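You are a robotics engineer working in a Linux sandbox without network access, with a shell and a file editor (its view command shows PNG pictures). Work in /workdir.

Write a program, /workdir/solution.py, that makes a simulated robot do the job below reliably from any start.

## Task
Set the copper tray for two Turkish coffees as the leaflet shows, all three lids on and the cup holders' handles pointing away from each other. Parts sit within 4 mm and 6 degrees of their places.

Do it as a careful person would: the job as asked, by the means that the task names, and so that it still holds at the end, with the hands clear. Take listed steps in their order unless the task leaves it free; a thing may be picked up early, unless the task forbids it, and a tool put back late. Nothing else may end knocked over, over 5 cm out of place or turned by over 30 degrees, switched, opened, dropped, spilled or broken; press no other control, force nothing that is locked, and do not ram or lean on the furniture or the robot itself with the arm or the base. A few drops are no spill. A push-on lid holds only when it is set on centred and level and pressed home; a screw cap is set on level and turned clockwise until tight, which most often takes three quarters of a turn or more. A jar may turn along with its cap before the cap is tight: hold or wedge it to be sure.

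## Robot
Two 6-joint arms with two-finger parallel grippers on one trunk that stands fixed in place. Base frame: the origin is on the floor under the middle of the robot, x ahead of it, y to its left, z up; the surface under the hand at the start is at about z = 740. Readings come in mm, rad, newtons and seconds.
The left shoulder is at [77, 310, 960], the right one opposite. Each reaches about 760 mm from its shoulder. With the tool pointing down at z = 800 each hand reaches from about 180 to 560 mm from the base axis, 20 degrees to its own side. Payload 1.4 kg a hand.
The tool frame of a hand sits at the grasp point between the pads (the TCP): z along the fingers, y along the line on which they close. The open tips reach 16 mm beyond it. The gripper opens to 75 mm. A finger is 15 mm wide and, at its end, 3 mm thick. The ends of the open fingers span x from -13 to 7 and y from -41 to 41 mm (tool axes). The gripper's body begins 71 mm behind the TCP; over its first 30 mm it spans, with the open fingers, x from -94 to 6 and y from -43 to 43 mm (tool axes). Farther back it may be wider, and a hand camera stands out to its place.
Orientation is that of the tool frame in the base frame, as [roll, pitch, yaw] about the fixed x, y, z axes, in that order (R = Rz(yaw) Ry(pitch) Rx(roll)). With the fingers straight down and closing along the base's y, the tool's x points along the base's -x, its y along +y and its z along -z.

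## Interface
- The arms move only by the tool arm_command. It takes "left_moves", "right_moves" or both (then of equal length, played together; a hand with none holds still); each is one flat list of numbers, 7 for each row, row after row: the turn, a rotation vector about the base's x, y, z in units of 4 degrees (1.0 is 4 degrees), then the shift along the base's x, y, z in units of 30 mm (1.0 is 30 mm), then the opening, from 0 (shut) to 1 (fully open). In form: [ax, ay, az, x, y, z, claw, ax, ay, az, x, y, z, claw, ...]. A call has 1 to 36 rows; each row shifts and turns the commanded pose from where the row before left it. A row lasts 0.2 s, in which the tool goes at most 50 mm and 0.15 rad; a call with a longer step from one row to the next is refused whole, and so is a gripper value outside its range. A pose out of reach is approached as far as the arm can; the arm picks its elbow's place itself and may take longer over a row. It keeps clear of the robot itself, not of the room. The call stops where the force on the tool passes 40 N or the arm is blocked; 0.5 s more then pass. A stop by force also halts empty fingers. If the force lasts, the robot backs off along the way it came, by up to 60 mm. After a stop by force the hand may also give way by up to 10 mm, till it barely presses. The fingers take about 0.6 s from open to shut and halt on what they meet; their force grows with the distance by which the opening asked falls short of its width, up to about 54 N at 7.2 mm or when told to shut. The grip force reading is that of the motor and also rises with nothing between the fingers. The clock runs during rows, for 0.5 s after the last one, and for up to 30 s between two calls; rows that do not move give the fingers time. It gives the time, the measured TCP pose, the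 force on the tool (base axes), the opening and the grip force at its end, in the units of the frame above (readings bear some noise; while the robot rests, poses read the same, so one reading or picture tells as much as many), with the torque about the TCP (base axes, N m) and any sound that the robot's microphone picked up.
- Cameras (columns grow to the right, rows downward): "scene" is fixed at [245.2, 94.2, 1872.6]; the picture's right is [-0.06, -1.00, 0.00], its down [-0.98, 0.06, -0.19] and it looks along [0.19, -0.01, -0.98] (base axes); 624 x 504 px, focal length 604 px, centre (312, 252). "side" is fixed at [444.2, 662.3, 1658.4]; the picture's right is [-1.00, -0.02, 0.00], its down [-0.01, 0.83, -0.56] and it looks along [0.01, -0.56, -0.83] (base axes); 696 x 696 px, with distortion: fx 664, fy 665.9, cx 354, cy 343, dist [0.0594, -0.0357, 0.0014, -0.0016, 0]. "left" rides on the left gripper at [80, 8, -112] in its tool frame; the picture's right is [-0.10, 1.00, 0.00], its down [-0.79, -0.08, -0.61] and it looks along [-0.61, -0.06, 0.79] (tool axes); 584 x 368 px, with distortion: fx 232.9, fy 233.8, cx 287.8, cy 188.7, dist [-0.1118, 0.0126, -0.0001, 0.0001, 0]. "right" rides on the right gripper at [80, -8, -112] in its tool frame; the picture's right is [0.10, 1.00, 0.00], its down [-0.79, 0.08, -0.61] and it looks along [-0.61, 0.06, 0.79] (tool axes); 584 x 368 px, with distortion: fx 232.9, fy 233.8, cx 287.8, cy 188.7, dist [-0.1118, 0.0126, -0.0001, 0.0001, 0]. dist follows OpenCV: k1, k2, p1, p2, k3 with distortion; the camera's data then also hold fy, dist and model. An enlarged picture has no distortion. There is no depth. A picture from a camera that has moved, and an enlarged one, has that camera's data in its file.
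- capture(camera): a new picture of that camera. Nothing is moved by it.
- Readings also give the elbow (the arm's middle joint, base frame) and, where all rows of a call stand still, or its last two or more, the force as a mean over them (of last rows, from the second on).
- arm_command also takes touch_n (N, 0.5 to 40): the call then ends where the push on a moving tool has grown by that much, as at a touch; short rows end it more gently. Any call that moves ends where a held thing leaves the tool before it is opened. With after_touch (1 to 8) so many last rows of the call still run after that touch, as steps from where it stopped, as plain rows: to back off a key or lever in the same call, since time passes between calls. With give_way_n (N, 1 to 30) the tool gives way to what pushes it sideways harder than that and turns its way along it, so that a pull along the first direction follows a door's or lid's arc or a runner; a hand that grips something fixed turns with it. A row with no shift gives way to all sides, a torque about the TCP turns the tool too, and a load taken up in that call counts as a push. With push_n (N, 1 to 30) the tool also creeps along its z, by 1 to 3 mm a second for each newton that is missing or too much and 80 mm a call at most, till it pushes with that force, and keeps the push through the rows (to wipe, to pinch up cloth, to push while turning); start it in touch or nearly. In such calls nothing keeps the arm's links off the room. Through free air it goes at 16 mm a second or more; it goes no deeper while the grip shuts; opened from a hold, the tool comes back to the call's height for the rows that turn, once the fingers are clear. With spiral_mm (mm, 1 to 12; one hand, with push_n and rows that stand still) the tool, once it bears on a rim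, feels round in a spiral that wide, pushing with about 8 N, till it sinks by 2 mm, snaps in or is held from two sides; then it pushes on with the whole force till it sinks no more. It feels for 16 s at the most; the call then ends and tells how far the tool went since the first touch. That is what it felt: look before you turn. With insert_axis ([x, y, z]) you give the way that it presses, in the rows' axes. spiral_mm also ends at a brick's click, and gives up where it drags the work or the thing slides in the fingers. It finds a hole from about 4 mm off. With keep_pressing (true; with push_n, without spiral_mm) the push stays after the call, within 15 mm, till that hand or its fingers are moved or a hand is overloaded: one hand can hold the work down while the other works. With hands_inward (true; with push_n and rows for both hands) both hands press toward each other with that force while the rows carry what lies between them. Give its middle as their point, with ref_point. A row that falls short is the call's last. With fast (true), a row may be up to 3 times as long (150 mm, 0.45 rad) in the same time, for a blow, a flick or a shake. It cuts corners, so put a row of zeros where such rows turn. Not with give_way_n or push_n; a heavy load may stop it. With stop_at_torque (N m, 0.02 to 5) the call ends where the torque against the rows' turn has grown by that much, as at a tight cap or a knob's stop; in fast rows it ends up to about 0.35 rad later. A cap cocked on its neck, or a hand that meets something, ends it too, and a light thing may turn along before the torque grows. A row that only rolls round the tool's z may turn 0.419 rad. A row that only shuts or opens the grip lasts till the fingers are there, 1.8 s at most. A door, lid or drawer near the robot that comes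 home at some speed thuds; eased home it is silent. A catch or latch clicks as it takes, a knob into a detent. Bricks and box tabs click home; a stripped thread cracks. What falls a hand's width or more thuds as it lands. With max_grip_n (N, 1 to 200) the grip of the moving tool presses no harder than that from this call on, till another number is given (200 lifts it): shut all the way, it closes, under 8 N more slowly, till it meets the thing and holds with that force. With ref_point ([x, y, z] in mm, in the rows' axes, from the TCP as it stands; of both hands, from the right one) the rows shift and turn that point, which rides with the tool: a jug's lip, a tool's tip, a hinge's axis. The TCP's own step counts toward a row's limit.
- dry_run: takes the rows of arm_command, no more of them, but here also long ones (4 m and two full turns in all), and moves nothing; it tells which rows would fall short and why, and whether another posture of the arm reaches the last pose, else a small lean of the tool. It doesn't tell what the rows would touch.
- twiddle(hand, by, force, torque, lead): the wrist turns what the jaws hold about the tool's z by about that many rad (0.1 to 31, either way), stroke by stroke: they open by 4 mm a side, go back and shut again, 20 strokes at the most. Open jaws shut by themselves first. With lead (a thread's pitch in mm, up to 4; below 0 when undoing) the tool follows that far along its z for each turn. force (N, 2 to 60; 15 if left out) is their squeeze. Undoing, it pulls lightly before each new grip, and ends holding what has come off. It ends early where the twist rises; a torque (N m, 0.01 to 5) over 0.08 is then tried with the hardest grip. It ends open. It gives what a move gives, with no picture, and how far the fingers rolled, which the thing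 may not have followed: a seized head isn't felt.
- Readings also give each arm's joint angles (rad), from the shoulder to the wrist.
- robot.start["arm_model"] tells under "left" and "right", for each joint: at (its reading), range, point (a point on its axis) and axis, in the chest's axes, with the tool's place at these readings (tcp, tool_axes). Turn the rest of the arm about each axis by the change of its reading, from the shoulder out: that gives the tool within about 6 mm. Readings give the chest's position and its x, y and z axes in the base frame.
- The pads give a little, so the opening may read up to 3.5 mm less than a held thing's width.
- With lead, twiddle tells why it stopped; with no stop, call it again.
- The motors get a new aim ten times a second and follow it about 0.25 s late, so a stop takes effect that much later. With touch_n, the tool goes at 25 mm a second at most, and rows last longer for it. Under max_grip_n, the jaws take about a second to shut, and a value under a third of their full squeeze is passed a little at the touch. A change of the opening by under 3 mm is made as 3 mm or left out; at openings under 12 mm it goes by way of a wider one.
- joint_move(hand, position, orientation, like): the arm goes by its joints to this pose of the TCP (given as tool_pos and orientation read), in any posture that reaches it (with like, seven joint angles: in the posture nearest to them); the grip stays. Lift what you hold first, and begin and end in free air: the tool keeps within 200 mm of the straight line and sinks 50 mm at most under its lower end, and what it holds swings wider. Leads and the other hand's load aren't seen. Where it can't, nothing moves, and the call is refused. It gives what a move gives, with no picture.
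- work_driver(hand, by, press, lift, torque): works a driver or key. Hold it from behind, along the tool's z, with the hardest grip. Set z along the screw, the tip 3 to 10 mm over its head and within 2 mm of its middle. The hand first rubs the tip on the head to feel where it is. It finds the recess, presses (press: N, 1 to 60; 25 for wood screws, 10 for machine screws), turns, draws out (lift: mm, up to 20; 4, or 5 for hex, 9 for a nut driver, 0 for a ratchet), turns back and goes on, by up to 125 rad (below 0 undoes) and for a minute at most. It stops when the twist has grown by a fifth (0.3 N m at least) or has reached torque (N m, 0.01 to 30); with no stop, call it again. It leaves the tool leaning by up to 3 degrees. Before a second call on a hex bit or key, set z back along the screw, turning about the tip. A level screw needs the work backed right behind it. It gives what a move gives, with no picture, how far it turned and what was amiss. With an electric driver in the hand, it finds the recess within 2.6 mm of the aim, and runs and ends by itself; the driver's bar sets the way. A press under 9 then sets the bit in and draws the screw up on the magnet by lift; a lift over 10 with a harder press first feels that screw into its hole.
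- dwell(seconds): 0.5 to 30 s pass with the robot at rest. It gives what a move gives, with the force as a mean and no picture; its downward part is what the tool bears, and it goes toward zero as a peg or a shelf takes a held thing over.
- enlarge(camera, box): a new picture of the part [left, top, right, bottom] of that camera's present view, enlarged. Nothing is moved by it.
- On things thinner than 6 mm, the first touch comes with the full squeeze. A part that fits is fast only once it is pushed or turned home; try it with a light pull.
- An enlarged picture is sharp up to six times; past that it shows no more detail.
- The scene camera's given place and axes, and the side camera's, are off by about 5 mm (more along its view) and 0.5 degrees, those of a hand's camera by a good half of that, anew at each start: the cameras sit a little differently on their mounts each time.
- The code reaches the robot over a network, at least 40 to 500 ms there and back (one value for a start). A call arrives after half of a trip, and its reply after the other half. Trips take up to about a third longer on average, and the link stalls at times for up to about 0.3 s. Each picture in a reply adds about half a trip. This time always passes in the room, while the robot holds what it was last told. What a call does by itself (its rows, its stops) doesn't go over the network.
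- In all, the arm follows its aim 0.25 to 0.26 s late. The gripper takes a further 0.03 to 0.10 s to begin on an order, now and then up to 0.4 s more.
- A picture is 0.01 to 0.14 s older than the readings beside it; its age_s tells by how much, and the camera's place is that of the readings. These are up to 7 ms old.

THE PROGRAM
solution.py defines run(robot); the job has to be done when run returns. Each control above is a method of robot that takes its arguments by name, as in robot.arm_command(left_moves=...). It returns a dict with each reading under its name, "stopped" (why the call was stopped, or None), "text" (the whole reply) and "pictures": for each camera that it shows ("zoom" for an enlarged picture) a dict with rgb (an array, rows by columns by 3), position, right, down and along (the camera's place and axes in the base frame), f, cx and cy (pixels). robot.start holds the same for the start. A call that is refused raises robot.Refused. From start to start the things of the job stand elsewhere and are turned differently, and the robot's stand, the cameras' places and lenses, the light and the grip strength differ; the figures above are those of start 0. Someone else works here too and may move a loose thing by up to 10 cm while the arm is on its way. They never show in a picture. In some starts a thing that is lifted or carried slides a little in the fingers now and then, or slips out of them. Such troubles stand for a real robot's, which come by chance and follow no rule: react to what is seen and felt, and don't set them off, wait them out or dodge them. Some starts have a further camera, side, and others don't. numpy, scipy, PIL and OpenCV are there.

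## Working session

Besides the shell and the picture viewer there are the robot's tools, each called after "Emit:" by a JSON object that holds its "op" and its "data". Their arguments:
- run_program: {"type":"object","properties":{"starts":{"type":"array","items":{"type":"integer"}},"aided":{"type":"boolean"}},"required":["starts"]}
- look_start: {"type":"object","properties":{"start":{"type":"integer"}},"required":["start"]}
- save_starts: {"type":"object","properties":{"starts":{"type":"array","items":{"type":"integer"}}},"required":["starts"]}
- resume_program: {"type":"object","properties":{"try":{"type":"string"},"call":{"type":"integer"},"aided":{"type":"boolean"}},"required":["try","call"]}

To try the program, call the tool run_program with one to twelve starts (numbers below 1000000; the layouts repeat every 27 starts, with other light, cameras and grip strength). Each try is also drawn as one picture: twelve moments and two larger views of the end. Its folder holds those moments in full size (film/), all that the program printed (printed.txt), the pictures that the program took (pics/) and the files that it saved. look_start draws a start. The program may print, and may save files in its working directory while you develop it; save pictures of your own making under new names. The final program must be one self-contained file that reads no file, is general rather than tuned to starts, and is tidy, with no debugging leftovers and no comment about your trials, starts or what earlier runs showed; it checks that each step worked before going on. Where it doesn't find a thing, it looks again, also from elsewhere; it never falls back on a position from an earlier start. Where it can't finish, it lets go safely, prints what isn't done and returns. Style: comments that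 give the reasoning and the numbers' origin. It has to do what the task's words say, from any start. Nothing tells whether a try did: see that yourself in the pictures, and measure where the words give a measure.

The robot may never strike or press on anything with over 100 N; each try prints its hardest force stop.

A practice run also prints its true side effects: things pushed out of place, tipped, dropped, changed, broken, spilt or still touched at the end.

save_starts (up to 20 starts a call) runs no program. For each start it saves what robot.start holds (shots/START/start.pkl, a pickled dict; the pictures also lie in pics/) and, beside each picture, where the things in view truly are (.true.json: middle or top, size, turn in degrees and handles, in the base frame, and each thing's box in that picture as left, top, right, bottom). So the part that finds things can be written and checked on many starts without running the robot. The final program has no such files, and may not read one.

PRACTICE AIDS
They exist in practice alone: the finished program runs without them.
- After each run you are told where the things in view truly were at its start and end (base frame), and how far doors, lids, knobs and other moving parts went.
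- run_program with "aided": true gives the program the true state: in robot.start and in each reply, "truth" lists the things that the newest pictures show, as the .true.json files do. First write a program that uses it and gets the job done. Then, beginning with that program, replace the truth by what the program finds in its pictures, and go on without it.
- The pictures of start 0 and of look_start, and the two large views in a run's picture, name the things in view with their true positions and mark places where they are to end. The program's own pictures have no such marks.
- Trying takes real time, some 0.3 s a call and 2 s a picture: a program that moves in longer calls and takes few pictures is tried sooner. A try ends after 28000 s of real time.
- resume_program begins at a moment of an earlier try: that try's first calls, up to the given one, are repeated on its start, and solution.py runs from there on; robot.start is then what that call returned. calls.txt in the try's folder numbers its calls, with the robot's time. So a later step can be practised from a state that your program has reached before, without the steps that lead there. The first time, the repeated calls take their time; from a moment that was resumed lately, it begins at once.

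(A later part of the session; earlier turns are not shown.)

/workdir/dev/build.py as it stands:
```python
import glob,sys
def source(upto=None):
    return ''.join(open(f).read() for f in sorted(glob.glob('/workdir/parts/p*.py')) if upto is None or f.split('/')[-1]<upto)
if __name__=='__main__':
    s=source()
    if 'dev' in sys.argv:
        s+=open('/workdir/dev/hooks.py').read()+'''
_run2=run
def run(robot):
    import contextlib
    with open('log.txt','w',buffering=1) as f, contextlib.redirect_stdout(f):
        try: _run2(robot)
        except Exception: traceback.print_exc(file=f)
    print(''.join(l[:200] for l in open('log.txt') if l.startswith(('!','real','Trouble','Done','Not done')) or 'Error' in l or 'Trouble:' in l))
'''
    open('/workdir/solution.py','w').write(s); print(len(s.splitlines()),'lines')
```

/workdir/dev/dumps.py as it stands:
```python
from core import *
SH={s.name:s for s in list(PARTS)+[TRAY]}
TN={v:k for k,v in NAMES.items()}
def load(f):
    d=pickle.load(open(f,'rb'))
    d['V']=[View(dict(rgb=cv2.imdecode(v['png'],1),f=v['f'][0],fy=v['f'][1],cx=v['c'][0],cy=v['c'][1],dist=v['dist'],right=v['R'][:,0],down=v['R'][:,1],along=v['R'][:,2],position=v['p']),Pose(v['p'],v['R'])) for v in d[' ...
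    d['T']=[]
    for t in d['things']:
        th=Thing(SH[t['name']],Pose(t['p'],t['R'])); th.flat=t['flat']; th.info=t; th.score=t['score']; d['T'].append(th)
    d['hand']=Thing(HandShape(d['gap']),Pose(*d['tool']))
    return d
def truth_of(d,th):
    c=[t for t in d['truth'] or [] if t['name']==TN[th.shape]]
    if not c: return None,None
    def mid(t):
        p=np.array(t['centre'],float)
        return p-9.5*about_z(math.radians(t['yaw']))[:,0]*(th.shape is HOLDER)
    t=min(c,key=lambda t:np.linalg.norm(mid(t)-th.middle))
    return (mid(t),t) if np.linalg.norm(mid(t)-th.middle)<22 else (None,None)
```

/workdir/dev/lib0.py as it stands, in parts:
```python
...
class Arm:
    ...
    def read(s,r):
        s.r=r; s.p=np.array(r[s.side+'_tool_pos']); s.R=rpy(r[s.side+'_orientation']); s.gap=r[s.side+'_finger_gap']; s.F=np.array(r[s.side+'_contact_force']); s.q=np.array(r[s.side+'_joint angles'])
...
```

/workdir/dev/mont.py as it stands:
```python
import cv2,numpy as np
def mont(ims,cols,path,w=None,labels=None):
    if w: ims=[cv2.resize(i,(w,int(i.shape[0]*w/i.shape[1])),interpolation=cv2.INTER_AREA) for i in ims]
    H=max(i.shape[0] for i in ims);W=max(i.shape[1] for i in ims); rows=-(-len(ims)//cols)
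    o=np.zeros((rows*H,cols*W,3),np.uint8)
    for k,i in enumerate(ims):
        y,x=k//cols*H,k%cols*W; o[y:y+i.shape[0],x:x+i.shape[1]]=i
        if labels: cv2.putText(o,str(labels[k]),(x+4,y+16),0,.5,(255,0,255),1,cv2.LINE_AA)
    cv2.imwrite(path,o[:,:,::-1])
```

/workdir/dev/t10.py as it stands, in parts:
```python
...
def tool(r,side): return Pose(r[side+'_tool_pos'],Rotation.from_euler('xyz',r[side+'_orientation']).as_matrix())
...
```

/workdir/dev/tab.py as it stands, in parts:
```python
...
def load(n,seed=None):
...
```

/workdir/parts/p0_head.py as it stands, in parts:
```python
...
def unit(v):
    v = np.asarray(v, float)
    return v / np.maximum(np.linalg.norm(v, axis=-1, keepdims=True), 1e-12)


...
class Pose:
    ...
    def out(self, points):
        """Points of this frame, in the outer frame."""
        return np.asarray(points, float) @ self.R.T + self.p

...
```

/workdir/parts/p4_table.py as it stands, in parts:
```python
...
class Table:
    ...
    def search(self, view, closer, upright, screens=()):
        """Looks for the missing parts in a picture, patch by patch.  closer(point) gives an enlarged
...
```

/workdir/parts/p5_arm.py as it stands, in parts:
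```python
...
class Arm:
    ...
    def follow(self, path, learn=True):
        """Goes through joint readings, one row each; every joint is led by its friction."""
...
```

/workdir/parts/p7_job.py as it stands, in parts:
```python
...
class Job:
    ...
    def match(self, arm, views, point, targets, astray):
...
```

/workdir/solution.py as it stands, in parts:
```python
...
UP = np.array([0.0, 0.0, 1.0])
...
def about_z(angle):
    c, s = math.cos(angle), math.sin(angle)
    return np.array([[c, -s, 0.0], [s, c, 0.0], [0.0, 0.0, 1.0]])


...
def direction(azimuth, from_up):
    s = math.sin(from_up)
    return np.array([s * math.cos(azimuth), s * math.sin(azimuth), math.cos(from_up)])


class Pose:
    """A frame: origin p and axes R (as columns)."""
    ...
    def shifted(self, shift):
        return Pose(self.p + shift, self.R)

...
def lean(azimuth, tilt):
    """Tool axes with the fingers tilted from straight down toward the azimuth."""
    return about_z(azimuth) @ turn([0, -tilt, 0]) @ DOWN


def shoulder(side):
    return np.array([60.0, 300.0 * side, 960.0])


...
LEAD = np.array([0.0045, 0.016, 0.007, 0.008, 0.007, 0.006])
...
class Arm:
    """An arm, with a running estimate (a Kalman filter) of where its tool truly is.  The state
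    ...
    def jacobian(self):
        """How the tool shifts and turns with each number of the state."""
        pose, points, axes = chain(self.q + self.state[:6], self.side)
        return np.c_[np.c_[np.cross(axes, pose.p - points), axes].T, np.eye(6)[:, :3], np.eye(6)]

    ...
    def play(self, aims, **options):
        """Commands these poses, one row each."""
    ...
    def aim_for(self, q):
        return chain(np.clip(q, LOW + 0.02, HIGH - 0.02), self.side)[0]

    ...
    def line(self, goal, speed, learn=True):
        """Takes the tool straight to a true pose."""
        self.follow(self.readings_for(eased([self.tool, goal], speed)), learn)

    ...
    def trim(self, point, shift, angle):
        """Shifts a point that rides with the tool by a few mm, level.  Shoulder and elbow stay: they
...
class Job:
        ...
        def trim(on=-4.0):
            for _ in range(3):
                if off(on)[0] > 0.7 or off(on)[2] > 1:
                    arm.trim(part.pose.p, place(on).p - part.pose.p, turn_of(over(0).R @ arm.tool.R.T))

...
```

View /workdir/runs/033_start9/film.png

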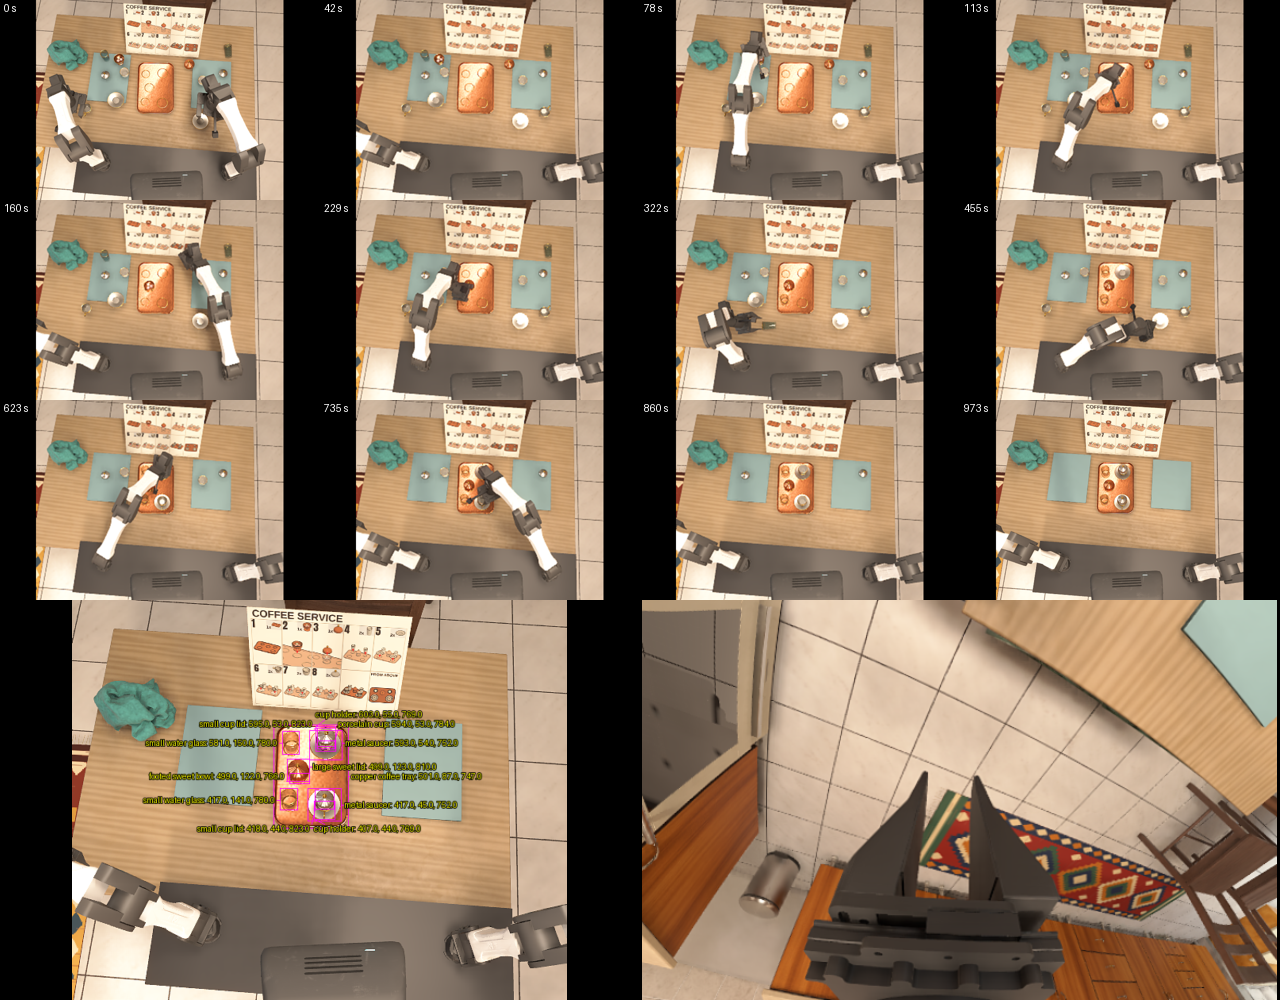

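```bash
cd /workdir/dev; cat > t46.py <<'EOF'
from dumps import *
import re
# offsets from the ring's centre: my estimate and the truth, at the last look of each put
for run in sorted(sum((glob.glob(f'/workdir/runs/{a}*') for a in sys.argv[1:]),[])):
    L=open(run+'/log.txt').read().splitlines(); out={}
    for i,l in enumerate(L):
        if l.startswith('CHOOSE'): ring=re.search(r'(saucer[-+]|glass[-+]|bowl|None) (None|\()',l).group(1); arm='L' if ' left ' in l else 'R'
        if l.startswith('PUT') and ' ok ' in l and ring.startswith('saucer'):
            name=l.split(' ok ')[0].split(' ',2)[2]
            eq=[L[k] for k in range(max(0,i-12),i) if L[k].strip().startswith('=')]
            def get(e):
                m=re.search(r'(?:= |; )'+name+r' est\[(.*?)\] T\S+ true\[(.*?)\]',e)
                return [np.array(m.group(k).split(),float)[:2] for k in (1,2)] if m else [np.zeros(2)*np.nan]*2
            a,b=get(eq[-3]),get(eq[-1]); f=lambda v:'%4.1f %4.1f'%tuple(v)
            out.setdefault(ring,[]).append(f"{name[:3] if name!='cup lid' else 'lid'}{arm} {f(a[0])}>{f(b[0])} t{f(b[1])}")
    for r,o in out.items(): print(run[-7:],r[-1],' | '.join(o))
EOF
python t46.py 033 032_start2 032_start10
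```

```text
start10 - sauR -3.6  3.1>-1.3  1.4 t-1.0  0.1 | holL -1.0  1.1>-1.0  1.2 t-0.5  1.9 | cupL -2.3  0.8>-1.1  0.9 t-2.0  1.1 | lidL -0.1  2.4>-0.7  2.4 t-1.0  2.1
start10 + sauL  3.4  3.0> 1.3  0.9 t 1.0  0.1 | holR  1.5 -1.5> 1.3 -1.2 t 1.5 -0.9 | cupR  0.9 -0.1> 0.4 -0.2 t 0.0  0.1 | lidR  0.7  1.3> 2.1  0.4 t 2.0  0.1
start25 + sauL  3.8  1.2> 1.9 -0.3 t 0.4  0.2 | holR  2.7  0.2> 2.5 -0.1 t 1.9 -0.8 | cupR  2.8  0.4> 3.2  0.7 t 2.4  0.2 | lidL  4.9 -0.7> 4.7 -1.2 t 4.4  0.3
start25 - sauL  6.2 -3.3> 1.3 -0.9 t 1.3  0.1 | holR  1.3 -0.0> 1.4 -0.4 t 2.8 -0.1 | cupL  0.7 -1.7>-0.8 -2.4 t 1.3 -1.9 | lidR  1.2 -1.5> 1.0 -1.9 t 1.3 -1.9
start26 + sauL  3.5 -1.0> 2.0 -1.0 t 1.0 -0.2 | holR  1.9  0.3> 1.5  0.4 t 1.9  0.3 | cupR  2.0  0.0> 3.6 -0.1 t 3.1  0.3 | lidR  5.1  0.3> 5.2  0.5 t 3.3  1.3
start26 - sauL  4.8 -4.9> 1.0  0.0 t 1.5  1.3 | holL  1.5  0.3> 1.1  0.2 t 0.8  1.2 | cupL  1.2 -0.9> 1.5 -1.2 t 1.2  0.3 | lidL  2.4 -1.6> 2.0 -1.6 t 2.0 -0.9
_start1 + sauL  4.2 -2.4> 2.1 -1.3 t 0.8 -1.2 | holL  2.5 -0.7> 2.3 -0.9 t 1.5 -1.2 | cupL  3.7 -3.0> 1.4 -3.2 t 1.3 -3.4 | lidL  1.9 -3.7> 1.9 -3.7 t 1.1 -4.4
_start1 - sauL  2.9 -3.8> 1.3 -0.8 t 1.0 -0.7 | holR  2.0 -0.2> 1.1  0.1 t 0.5  0.3 | cupR  0.3 -0.9> 0.5 -0.5 t 0.3  0.5 | lidR  0.9 -0.2> 1.0 -0.1 t 1.2  0.3
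start11 - sauR -3.2  3.2>-1.2  1.8 t 0.0  1.1 | holL  0.5  0.8> 1.1  0.7 t 1.5  0.9 | cupL  1.8  1.6>-1.0 -2.3 t-1.0 -1.9 | lidL -1.2 -2.7>-1.0 -2.7 t-1.0 -2.9
start11 + sauL  4.0  2.2> 2.0  1.7 t 1.0  1.1 | holR  1.0  1.1> 1.2  1.3 t 1.5  2.1 | cupR  0.1  1.3>-0.0  1.0 t 0.0  2.1 | lidR -0.6  2.3>-0.2  2.3 t 0.0  3.1
start12 + sauL  4.1  1.5> 2.6  0.9 t 1.1 -0.3 | holR  1.5  0.8> 1.7  0.9 t 1.6  0.4 | cupR  0.6  0.6> 0.6  0.9 t-0.9 -0.4 | lidR -0.2  0.4>-0.2  0.5 t-0.9  0.6
start12 - sauR -3.7  0.9>-2.2  1.6 t-1.2  1.4 | holL -0.7  0.5>-0.3  0.4 t-0.7  0.6 | cupL -0.6  0.4> 0.2 -0.9 t-0.1  0.4 | lidL  0.2  0.4>-1.6  0.9 t-0.2  1.4
start14 - sauR -2.6 -1.4>-2.1 -0.5 t-1.1 -0.3 | holL -2.1  0.2>-2.1  0.1 t-1.7 -0.8 | cupL -3.0  1.0>-2.8  0.9 t-2.2 -1.2 | lidL -4.0  2.4>-3.3  1.4 t-3.1 -0.2
start14 + sauR -4.2 -5.0>-0.9 -1.4 t-0.8  0.5 | holR -1.6 -1.5>-2.8 -2.0 t-1.4 -1.0 | cupR -2.6 -2.2>-4.0 -1.7 t-3.0 -1.4 | lidR -5.4 -2.1>-5.3 -1.9 t-2.9 -0.4
start20 + sauL  1.6  3.3> 1.4  2.2 t-0.6  1.6 | holR  1.4  0.9> 1.8  1.4 t 0.9  1.4 | cupR  1.0  2.3> 1.1  2.2 t 0.4  2.6 | lidR  0.3  1.7> 1.1  1.9 t-0.6  2.6
start20 - sauL -4.5  0.3>-2.6  1.3 t-1.7 -0.3 | holL  0.2  0.4> 0.2  0.5 t-0.2  0.6 | cupL -0.4  0.4> 0.6 -0.2 t-0.7  0.6 | lidL -2.2  4.3>-0.6  2.3 t-1.6  3.7
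_start9 + sauL  4.5 -2.2> 2.1 -0.9 t 1.5 -0.2 | holL  2.3 -0.1> 2.8 -0.3 t 2.0 -1.1 | cupL  3.4 -2.1> 2.9 -1.8 t 2.4 -2.3 | lidL  4.4 -2.4> 4.1 -2.3 t 3.4 -2.4
_start9 - sauL  3.4 -2.2> 1.0 -0.2 t 1.2  1.1 | holL  2.0  0.7> 2.2  0.9 t 1.7  1.5 | cupR  2.1  0.4> 1.3 -0.4 t 0.1  0.1 | lidR  2.9  0.8> 4.3 -0.1 t 2.2  1.0
```

```bash
cd /workdir/dev; cat > t47.py <<'EOF'
from core import *
import re
D={}
for run in sorted(sum((glob.glob(f'/workdir/runs/{a}*') for a in sys.argv[1:]),[])):
    L=open(run+'/log.txt').read().splitlines()
    for i,l in enumerate(L):
        if l.startswith('PUT') and ' ok ' in l:
            name=l.split(' ok ')[0].split(' ',2)[2]
            eq=[L[k] for k in range(max(0,i-12),i) if L[k].strip().startswith('=')]
            for tag,e in (('held',eq[-3]),('free',eq[-1])):
                m=re.search(r'(?:= |; )'+name+r' est\[(.*?)\] T\S+ true\[(.*?)\]',e)
                if not m: continue
                a,b=[np.array(m.group(k).split(),float) for k in (1,2)]; v=np.array(re.search(r'view \[(.*?)\]',e).group(1).split(),float)
                u=unit(v[:2]); d=a-b
                D.setdefault((name,tag),[]).append([d[:2]@u,d[0]*-u[1]+d[1]*u[0],d[2],np.linalg.norm(v[:2])/-v[2],b[:2]@u])
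for k,v in sorted(D.items()):
    v=np.array(v); print(k,len(v),'along %.2f+-%.2f across %.2f+-%.2f z %.2f+-%.2f slope %.2f true along %.2f'%(v[:,0].mean(),v[:,0].std(),v[:,1].mean(),v[:,1].std(),v[:,2].mean(),v[:,2].std(),v[:,3].mean(),v[:,4].mean()),'fit',np.polyfit(v[:,3],v[:,0],1))
EOF
python t47.py 029 032 033
```

```text
('bowl', 'free') 18 along 0.86+-0.91 across -0.07+-0.36 z -0.14+-0.24 slope 1.06 true along -0.62 fit [0.47 0.37]
('bowl', 'held') 18 along 1.30+-1.11 across -0.17+-0.35 z -0.19+-0.59 slope 1.38 true along -0.65 fit [-0.77  2.37]
('bowl lid', 'free') 18 along 0.40+-0.91 across -0.26+-0.60 z 0.43+-0.70 slope 1.56 true along 0.56 fit [ 0.36 -0.17]
('bowl lid', 'held') 18 along 0.92+-0.98 across -0.21+-0.31 z 0.21+-0.50 slope 1.92 true along 0.44 fit [0.12 0.7 ]
('cup', 'free') 27 along 0.43+-0.85 across 0.04+-0.66 z 0.36+-0.19 slope 0.71 true along 0.31 fit [0.58 0.02]
('cup', 'held') 27 along -0.04+-0.76 across 0.01+-0.48 z 0.13+-0.83 slope 0.84 true along 0.33 fit [ 0.04 -0.08]
('cup lid', 'free') 26 along 0.61+-0.93 across -0.14+-0.63 z 0.56+-0.19 slope 0.71 true along 0.82 fit [ 0.89 -0.02]
('cup lid', 'held') 26 along 0.11+-0.91 across -0.05+-0.69 z 1.01+-0.92 slope 0.87 true along 0.78 fit [ 0.68 -0.48]
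('glass', 'free') 30 along -0.06+-0.72 across -0.11+-0.44 z 0.11+-0.19 slope 1.34 true along -0.11 fit [ 0.98 -1.38]
('glass', 'held') 30 along 0.48+-1.47 across 0.03+-0.46 z 0.13+-0.49 slope 1.52 true along -0.08 fit [ 0.91 -0.91]
('holder', 'free') 27 along 0.59+-0.64 across 0.11+-0.48 z 0.17+-0.04 slope 0.72 true along -0.24 fit [0.49 0.24]
('holder', 'held') 27 along 0.67+-0.56 across 0.12+-0.49 z 0.13+-0.59 slope 0.93 true along -0.28 fit [0.08 0.6 ]
('saucer', 'free') 26 along 1.11+-0.49 across -0.21+-0.59 z -0.33+-0.04 slope 1.72 true along 0.72 fit [-0.51  1.99]
('saucer', 'held') 26 along 0.95+-1.00 across -0.04+-0.79 z -0.21+-0.54 slope 1.90 true along 2.65 fit [-1.19  3.23]
```

```bash
cd /workdir/dev; cat > t48.py <<'EOF'
from core import *
import re
for pre in sys.argv[1:]:
    R=[];runs=[]
    for run in sorted(glob.glob(f'/workdir/runs/{pre}*')):
        L=open(run+'/log.txt').read().splitlines(); seq=[]
        for l in L+['']:
            m=re.match(r'   trim \[(.*?)\] \[(.*?)\]',l)
            if m: seq.append(np.array(m.group(1).split(),float)[:2])
            elif seq:
                runs.append(len(seq))
                for a,b in zip(seq,seq[1:]): R.append([np.linalg.norm(a),np.linalg.norm(b),b@a/max(a@a,1e-3)])
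                seq=[]
    R=np.array(R); print(pre,'sequences',np.bincount(runs))
    for lo,hi in ((0,1),(1,2),(2,4),(4,99)):
        k=(R[:,0]>=lo)&(R[:,0]<hi); print(' ',lo,hi,k.sum(),'next',np.percentile(R[k,1],[25,50,75,95]),'ratio',np.percentile(R[k,2],[10,25,50,75,90]))
EOF
python t48.py 029 033; grep -v "^      =" ../runs/033_start20/log.txt | grep -B28 -m1 -A0 "PUT.*cup lid ok" | cut -c1-150
```

```text
029 sequences [  0  35  30 109   3   5   7   1]
  0 1 31 next [0.86 1.14 1.45 2.71] ratio [-2.4  -1.36  0.29  1.    1.08]
  1 2 174 next [1.17 1.36 1.74 2.49] ratio [-0.88 -0.25  0.48  0.95  1.12]
  2 4 95 next [1.29 1.71 2.25 3.14] ratio [-0.58 -0.02  0.44  0.65  0.85]
  4 99 18 next [1.48 2.44 3.31 4.83] ratio [-0.64 -0.17  0.25  0.57  0.69]
033 sequences [ 0 40 33 95  6  7  5]
  0 1 21 next [0.81 1.17 1.5  2.25] ratio [-1.18 -0.75  0.15  1.    1.28]
  1 2 159 next [1.32 1.65 2.18 3.54] ratio [-1.36 -0.74  0.11  0.86  1.05]
  2 4 102 next [1.32 1.82 2.5  3.7 ] ratio [-0.78 -0.21  0.39  0.73  0.94]
  4 99 12 next [1.1  1.54 2.02 2.83] ratio [-0.17 -0.15  0.02  0.15  0.33]
   L129 c561 eye [-0.4 -0.   0.6] [ 0.  0. -0.] | cup lid[ 1.8  0.3 -3.4][-1.1 -0.1 -0. ] | cup lid:0.84/83
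   L130 c564 eye [ 0.2 -0.   0.4] [0. 0. 0.] | cup lid[-0.2  0.  -0.6][-0.  -0.3 -0.1] | cup lid:0.82/84
   L131 c567 eye [ 0.1 -0.1  0.1] [-0. -0. -0.] | cup lid[-0.1  0.1 -0.1][0.1 0.1 0. ] | cup lid:0.81/77
   trim [ 1.5 -0.3  3.5] [0. 0. 0.]
   trim [ 1.2 -0.5  3.6] [0. 0. 0.]
   trim [-0.7  1.   4.4] [0. 0. 0.]
   trim [ 2.3 -0.9  2.2] [0. 0. 0.]
   trim [-3.9  0.7 -3.7] [0. 0. 0.]
   trim [-3.1 -0.8 -4.4] [0. 0. 0.]
   fingers 0 gap 10.7
   L132 c578 eye [0. 0. 0.] [0. 0. 0.] | cup lid[-0.2 -1.3 -1.1][-0.9 -0.7 -0.5] | cup lid:0.79/62
   L133 c581 eye [ 0.2 -1.8 -0.8] [ 0.2 -0.7 -0.1] | saucer[-0.7  0.1  0. ][-0.  0.  0.] holder[-0.6 -0.  -0. ][-0. -0.  0.] cup[-0.2 -0.2  0. ][-0. -
   L134 c584 eye [ 0.2 -0.1  0.4] [ 0.  -0.3 -0. ] | saucer[-0.  0. -0.][-0.  0. -0.] holder[-0. -0.  0.][-0. -0.  0.] cup[ 0.  0. -0.][-0.  0. -0.] c
   trim [ 2.3  1.1 -6.1] [ 0.4 -0.4 -0.1]
   trim [ 1.2  1.8 -5.2] [ 0.3 -0.5  0.1]
   trim [-1.5 -0.9 -5.1] [0.1 0.1 0. ]
   L135 c589 eye [-0.3  0.5 -0.1] [ 0.  -0.1  0.1] | saucer[-0.   0.1 -0. ][-0.  0.  0.] holder[0.1 0.  0. ][-0.  0.  0.] cup[-0.  0. -0.][-0. -0. -0.
   trim [-0.7 -1.  -5.1] [-0.   0.1  0.2]
   trim [-0.9 -0.1 -4.8] [0.  0.1 0.3]
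   trim [-0.9 -0.1 -4.7] [0.  0.1 0.3]
   L136 c594 eye [-0.2  0.3  0.2] [ 0. -0.  0.] | saucer[-0.  0. -0.][-0.  0.  0.] holder[0. 0. 0.][-0.  0.  0.] cup[-0.  0. -0.][-0. -0. -0.] cup lid
   trim [-0.5 -1.1 -5.3] [-0.2  0.3  0.3]
   trim [-0.5 -0.6 -5.2] [-0.1  0.2  0.2]
   trim [ 0.5 -0.5 -5.4] [-0.  -0.   0.4]
   L137 c600 eye [-0.3  0.2  0.2] [ 0.1 -0.1  0. ] | saucer[-0.  0. -0.][-0. -0.  0.] holder[ 0.  0. -0.][-0. -0.  0.] cup[0. 0. 0.][0. 0. 0.] cup lid
   fingers 25.799999999999997 gap 25.5
   L138 c604 eye [-0.2 -0.  -0.7] [ 0.  -0.1  0. ] | saucer[-0.1 -0.   0. ][-0.  0.  0.] holder[-0.1  0.1 -0. ][-0.  -0.  -0.3] cup[ 0. -0.  0.][ 0.  
   L139 c607 eye [-0.2 -0.1 -0.2] [ 0.1 -0.1 -0. ] | cup lid[ 0.2 -0.1  0. ][-0. -0. -0.] | tray:0.71/141 saucer:0.83/84 holder:0.66/46 bowl lid:0.73/
PUT c607 cup lid ok [-0.4  0.4 -0. ] tilt 0.0 score 0.77 yaw 0.0
```

```bash
cd /workdir/dev; cat > t49.py <<'EOF'
from core import *
np.set_printoptions(precision=1)
F=[]
for f in sorted(glob.glob(f'/workdir/runs/{sys.argv[1]}*/follow.pkl')):
    G=pickle.load(open(f,'rb')); prev={}
    for g in G:
        g['run']=f[14:25]; p=prev.get(g['side']); g['aim0']=p['aim'] if p else g['q0']; prev[g['side']]=g; F.append(g)
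for kind in ('trim','follow'):
  print(kind)
  for j in range(6):
    T=[g for g in F if g['kind']==kind and (kind=='trim' or g['learn'])]
    dq=np.array([g['q'][j]-g['q0'][j] for g in T])*1e3; lead=np.array([g['aim'][j]-g['q'][j] for g in T])*1e3; da=np.array([g['aim'][j]-g['aim0'][j] for g in T])*1e3
    h=np.array([g['h'][j] for g in T])
    if kind=='follow': dq=np.where((np.abs(h)>.99)&(np.abs(dq)>5),h*9,0)
    P=lambda k:(int(k.sum()),np.percentile(lead[k],[10,50,90]).round(1).tolist()) if k.sum()>3 else None
    print(' ',j,'moved+',P(dq>2.5),'moved-',P(dq<-2.5),*(('stuck+',P((np.abs(dq)<1)&(da>1)),'stuck-',P((np.abs(dq)<1)&(da<-1))) if kind=='trim' else ()))
print('per run median lead (follow) +/-')
for r in sorted({g['run'] for g in F}):
  for side in (1,-1):
    T=[g for g in F if g['kind']=='follow' and g['learn'] and g['run']==r and g['side']==side]
    lead=np.array([g['aim']-g['q'] for g in T])*1e3; h=np.array([g['h'] for g in T])
    print(r,side,' '.join('%5.1f/%5.1f'%(np.median(lead[h[:,j]>.99,j]),np.median(lead[h[:,j]<-.99,j])) for j in range(6)))
EOF
python t49.py 033
```

```text
trim
  0 moved+ (86, [-0.3, 1.7, 4.0]) moved- (97, [-5.3, -1.7, 0.1]) stuck+ (17, [3.5, 6.4, 14.6]) stuck- (16, [-5.8, -2.7, 3.7])
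  1 moved+ (57, [0.1, 8.1, 13.0]) moved- (37, [-20.0, -13.9, 12.4]) stuck+ None stuck- None
  2 moved+ (117, [-10.0, -2.9, 4.6]) moved- (112, [-10.3, -2.1, 6.8]) stuck+ None stuck- None
  3 moved+ (131, [-10.7, 2.0, 11.3]) moved- (160, [-14.6, -5.7, 2.4]) stuck+ (34, [-0.7, 6.6, 12.0]) stuck- (36, [-20.6, -12.2, -4.3])
  4 moved+ (66, [-1.0, 5.0, 11.1]) moved- (58, [-12.9, -5.1, -0.5]) stuck+ (25, [0.1, 9.6, 13.2]) stuck- (27, [-10.9, -6.2, 1.0])
  5 moved+ (53, [-0.8, 2.7, 7.0]) moved- (57, [-5.6, -3.3, 1.4]) stuck+ None stuck- None
follow
  0 moved+ (227, [2.0, 4.4, 6.3]) moved- (224, [-7.6, -4.9, -2.6])
  1 moved+ (394, [6.4, 12.2, 18.9]) moved- (274, [-24.1, -16.8, -10.2])
  2 moved+ (363, [-2.4, 5.7, 15.0]) moved- (276, [-19.1, -9.8, 0.2])
  3 moved+ (320, [-2.4, 5.1, 12.1]) moved- (383, [-20.1, -7.8, 0.6])
  4 moved+ (212, [1.9, 6.5, 11.4]) moved- (224, [-10.9, -6.4, -2.0])
  5 moved+ (269, [0.7, 4.8, 9.3]) moved- (247, [-9.3, -5.3, -1.7])
per run median lead (follow) +/-
033_start1/ 1   3.8/ -4.7  13.4/-15.8   4.7/ -8.8   7.8/ -9.9   8.8/ -7.0   4.4/ -5.9
033_start1/ -1   4.6/ -4.2   8.2/-23.9  17.8/ -6.2   1.4/-11.6   8.3/ -9.2   5.7/ -4.7
033_start11 1   3.8/ -3.6  14.4/-17.9   6.5/-12.5   4.8/ -5.7   6.1/ -8.9   6.4/ -3.9
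033_start11 -1   3.0/ -4.2  13.4/-18.2   7.4/-10.5   6.1/ -5.7   7.2/ -7.6   5.0/ -6.3
033_start12 1   4.3/ -5.4  10.5/-17.7   6.7/ -9.7   2.7/ -8.6   5.7/ -7.7   3.5/ -6.5
033_start12 -1   4.3/ -5.6  11.6/-17.9   6.1/ -7.8   2.8/ -6.0   7.8/ -5.6   6.4/ -6.8
033_start14 1   4.2/ -3.9  12.7/-16.6   4.9/-13.3   6.2/ -7.4   7.8/ -8.1   4.0/ -6.0
033_start14 -1   4.0/ -4.8  12.9/-18.3   5.0/-12.1   6.8/-10.2   8.6/ -5.4   4.8/ -4.7
033_start20 1   4.6/ -5.2  13.1/-16.3   4.1/ -9.7   3.9/ -4.6   5.4/ -6.1   5.1/ -6.3
033_start20 -1   4.8/ -5.4  11.4/-16.9   4.3/-10.0   6.1/ -7.0   6.8/ -4.8   8.9/ -4.7
033_start9/ 1   4.4/ -4.4  11.6/-16.8   5.6/-10.0   7.0/-10.6   6.6/ -6.3   3.8/ -5.0
033_start9/ -1   4.3/ -5.4  14.2/-17.8   3.5/-10.6   5.6/ -6.2   8.3/ -7.8   5.0/ -5.3
```

```bash
cd /workdir/dev; cat > exp5.py <<'EOF'

import pickle
def trim2(self, point, shift, free, lead, rows, neutral=True, dither=0):
    J = self.jacobian()[:, :6]
    J[:3] += np.cross(J[3:].T, point - self.tool.p).T
    weights = np.array([1, 1, 0.1, 20, 20, 20]); J = J * weights[:, None]
    step = np.zeros(6)
    step[free] = np.linalg.lstsq(J[:, free], np.r_[shift[:2], 0, 0, 0, 0] * weights, rcond=None)[0]
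    worth = np.abs(step) * np.linalg.norm(J, axis=0) > 0.3
    self.heading = np.where(worth, np.sign(step), 0)
    step = step * worth
    if dither:
        A = [LEAD * np.sign(step) * a for a in (1.2, 1.2, -1.0, -1.0, .8, .8, -.6, -.6, .4, 0)]
        self.play([self.aim_for(self.q + step + self.extra + a) for a in A])
        self.extra = self.extra + 0.5 * worth * (self.want - self.q if False else 0)
        return
    q0 = self.q; wanted = q0 + step
    end = step + self.extra * worth + lead * self.heading * LEAD
    start = 0.5 * self.heading * LEAD
    self.play([self.aim_for(q0 + start + (end - start) * k / rows) for k in list(range(1, rows + 1)) + [rows]])
    stuck = worth & (np.abs(self.q - q0) < 0.4 * np.abs(step))
    self.extra = np.where(stuck, self.extra + 0.3 * LEAD * self.heading, 0)

def run(robot):
    rng = np.random.default_rng(1); out = []
    arm = Arm(robot, -1)
    S = dict(old=None, w06=([3, 4, 5], .6, 1), w10=([3, 4, 5], 1., 1), wramp=([3, 4, 5], 1., 4), all06=([0, 3, 4, 5], .6, 1), allramp=([0, 3, 4, 5], 1., 4),
             wdith=([3, 4, 5], 1, 1, True, 1), alldith=([0, 3, 4, 5], 1, 1, True, 1))
    for r, tilt in ((400, 0.0), (500, 0.4), (590, 0.7)):
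        b = 0.5; home = Pose(shoulder(-1) * [1, 1, 0] + r * direction(b, math.pi / 2) + 900 * UP, lean(b, tilt))
        for rep in range(7):
            for name, s in S.items():
                arm.line(home.shifted([*rng.normal(0, 6, 2), 15]), 25); arm.line(home, 6)
                a = rng.uniform(0, 6.28); goal = arm.tool.p + rng.uniform(1.2, 3.5) * direction(a, math.pi / 2)
                arm.extra = np.zeros(6); E = [arm.tool.p - goal]; Q = [arm.q]
                for k in range(4):
                    if np.linalg.norm(E[-1][:2]) > 0.6:
                        if s is None: arm.trim(arm.tool.p, goal - arm.tool.p, np.zeros(3))
                        else: trim2(arm, arm.tool.p, goal - arm.tool.p, *s)
                    E.append(arm.tool.p - goal); Q.append(arm.q)
                out.append((name, r, np.array(E) @ about_z(b), np.array(Q)))
        pickle.dump(out, open('exp.pkl', 'wb'))
EOF
python - <<'EOF'
import build
open('/workdir/solution.py','w').write(build.source('p6')+open('/workdir/dev/exp5.py').read())
EOF
```

```text
(no output)
```

Emit:
{"op": "run_program", "data": {"starts": [1,9], "aided": true}}

```text
start 1: the program ran to its end; ended at 1271 s after 809 calls; force stops 0; side effects: none; picture: runs/034_start1/film.png
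truly, at the start (base frame, mm): copper coffee tray middle [496.0, 87.0, 747.0], turned 12.0 degrees; metal saucer middle [448.0, 319.0, 756.0], turned -88.0 degrees; cup holder middle [404.0, 504.0, 759.0], turned 175.0 degrees; porcelain cup middle [557.0, 325.0, 770.0], turned -177.0 degrees; small cup lid middle [535.0, 393.0, 770.0], turned -171.0 degrees; small water glass middle [660.0, 403.0, 784.0], turned 14.0 degrees; metal saucer middle [404.0, -139.0, 756.0], turned 46.0 degrees; cup holder middle [402.0, -286.0, 769.0], turned 152.0 degrees; porcelain cup middle [550.0, -170.0, 770.0], turned -90.0 degrees; small cup lid middle [553.0, -270.0, 770.0], turned -173.0 degrees; small water glass middle [664.0, -320.0, 784.0], turned -163.0 degrees; footed sweet bowl middle [634.0, 320.0, 770.0], turned -88.0 degrees; large sweet lid middle [625.0, -94.0, 772.0], turned -74.0 degrees; cup board middle [535.0, 367.0, 744.0], turned -88.0 degrees; sweets board middle [545.0, -225.0, 744.0], turned -90.0 degrees
truly, at the end (base frame, mm): copper coffee tray middle [496.0, 87.0, 747.0], turned 12.0 degrees; metal saucer middle [448.0, 319.0, 756.0], turned -88.0 degrees; cup holder middle [404.0, 504.0, 759.0], turned 175.0 degrees; porcelain cup middle [557.0, 325.0, 770.0], turned -177.0 degrees; small cup lid middle [535.0, 393.0, 770.0], turned -171.0 degrees; small water glass middle [660.0, 403.0, 784.0], turned 14.0 degrees; metal saucer middle [404.0, -139.0, 756.0], turned 46.0 degrees; cup holder middle [402.0, -286.0, 769.0], turned 152.0 degrees; porcelain cup middle [550.0, -170.0, 770.0], turned -90.0 degrees; small cup lid middle [553.0, -270.0, 770.0], turned -173.0 degrees; small water glass middle [664.0, -320.0, 784.0], turned -163.0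 degrees; footed sweet bowl middle [634.0, 320.0, 770.0], turned -88.0 degrees; large sweet lid middle [625.0, -94.0, 772.0], turned -74.0 degrees; coffee service leaflet middle [809.0, 58.0, 873.0], turned -91.0 degrees; sweets board middle [545.0, -225.0, 744.0], turned -90.0 degrees; cup board middle [535.0, 367.0, 744.0], turned -88.0 degrees

start 9: the program ran to its end; ended at 1495 s after 800 calls; force stops 0; side effects: none; picture: runs/034_start9/film.png
truly, at the start (base frame, mm): copper coffee tray middle [501.0, 87.0, 747.0], turned 4.0 degrees; metal saucer middle [409.0, 300.0, 756.0], turned -150.0 degrees; cup holder middle [339.0, 451.0, 761.0], turned 175.0 degrees; porcelain cup middle [566.0, 266.0, 770.0], turned 142.0 degrees; small cup lid middle [551.0, 377.0, 770.0], turned 82.0 degrees; small water glass middle [655.0, 385.0, 784.0], turned 150.0 degrees; metal saucer middle [328.0, -169.0, 748.0], turned 29.0 degrees; cup holder middle [396.0, -300.0, 769.0], turned -40.0 degrees; porcelain cup middle [550.0, -170.0, 770.0], turned -90.0 degrees; small cup lid middle [611.0, -287.0, 770.0], turned 85.0 degrees; small water glass middle [748.0, -314.0, 761.0], turned -90.0 degrees; footed sweet bowl middle [643.0, 305.0, 770.0], turned -90.0 degrees; large sweet lid middle [654.0, -91.0, 772.0], turned -6.0 degrees; cup board middle [545.0, 355.0, 744.0], turned -90.0 degrees; sweets board middle [545.0, -225.0, 744.0], turned -90.0 degrees
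truly, at the end (base frame, mm): copper coffee tray middle [501.0, 87.0, 747.0], turned 4.0 degrees; metal saucer middle [409.0, 300.0, 756.0], turned -150.0 degrees; cup holder middle [339.0, 451.0, 761.0], turned 175.0 degrees; porcelain cup middle [566.0, 266.0, 770.0], turned 142.0 degrees; small cup lid middle [551.0, 377.0, 770.0], turned 82.0 degrees; small water glass middle [655.0, 385.0, 784.0], turned 150.0 degrees; metal saucer middle [328.0, -169.0, 748.0], turned 29.0 degrees; cup holder middle [396.0, -300.0, 769.0], turned -40.0 degrees; porcelain cup middle [550.0, -170.0, 770.0], turned -90.0 degrees; small cup lid middle [611.0, -287.0, 770.0], turned 85.0 degrees; small water glass middle [748.0, -314.0, 761.0], turned -90.0 degrees; footed sweet bowl middle [643.0, 305.0, 770.0], turned -90.0 degrees; large sweet lid middle [654.0, -91.0, 772.0], turned -6.0 degrees; coffee service leaflet middle [800.0, 65.0, 873.0], turned -90.0 degrees; sweets board middle [545.0, -225.0, 744.0], turned -90.0 degrees; cup board middle [545.0, 355.0, 744.0], turned -90.0 degrees
```

```bash
cd /workdir/dev; cat > t50.py <<'EOF'
from core import *
O=sum((pickle.load(open(f,'rb')) for f in glob.glob(f'/workdir/runs/{sys.argv[1]}*/exp.pkl')),[])
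for n in dict.fromkeys(o[0] for o in O):
    E=np.array([o[2] for o in O if o[0]==n]); d=np.linalg.norm(E[...,:2],axis=2)
    print('%8s'%n,len(E),'median',np.median(d,0),'p90',np.percentile(d,90,axis=0),'rms1 rad/tan/z',np.sqrt((E[:,1]**2).mean(0)),'rms4',np.sqrt((E[:,4]**2).mean(0)))
EOF
python t50.py 034
```

```text
     old 42 median [2.35 1.57 0.73 0.59 0.55] p90 [3.3  2.58 1.58 1.19 1.02] rms1 rad/tan/z [1.58 0.79 1.59] rms4 [0.56 0.41 1.95]
     w06 42 median [2.41 1.05 0.94 0.72 0.57] p90 [3.11 1.89 1.47 1.16 1.23] rms1 rad/tan/z [0.99 0.77 0.98] rms4 [0.54 0.55 1.18]
     w10 42 median [2.1  0.97 0.61 0.54 0.52] p90 [3.13 1.68 1.27 1.22 0.81] rms1 rad/tan/z [1.12 0.67 1.33] rms4 [0.51 0.36 1.02]
   wramp 42 median [2.36 1.12 0.69 0.48 0.47] p90 [3.42 1.94 1.68 1.15 1.21] rms1 rad/tan/z [1.05 0.78 1.28] rms4 [0.61 0.36 1.34]
   all06 42 median [2.07 1.09 0.63 0.52 0.47] p90 [3.05 1.89 1.52 1.26 1.14] rms1 rad/tan/z [0.93 0.93 1.15] rms4 [0.55 0.48 1.14]
 allramp 42 median [2.79 0.9  0.89 0.56 0.49] p90 [3.44 1.85 1.83 1.52 1.76] rms1 rad/tan/z [1.02 0.69 1.37] rms4 [0.86 0.71 1.4 ]
   wdith 42 median [1.95 0.87 0.58 0.4  0.38] p90 [3.01 1.38 1.43 1.   0.59] rms1 rad/tan/z [0.61 0.69 0.84] rms4 [0.39 0.28 1.11]
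 alldith 42 median [2.03 0.89 0.6  0.42 0.41] p90 [3.2  1.57 1.33 0.84 0.78] rms1 rad/tan/z [0.74 0.69 1.14] rms4 [0.34 0.43 1.36]
```

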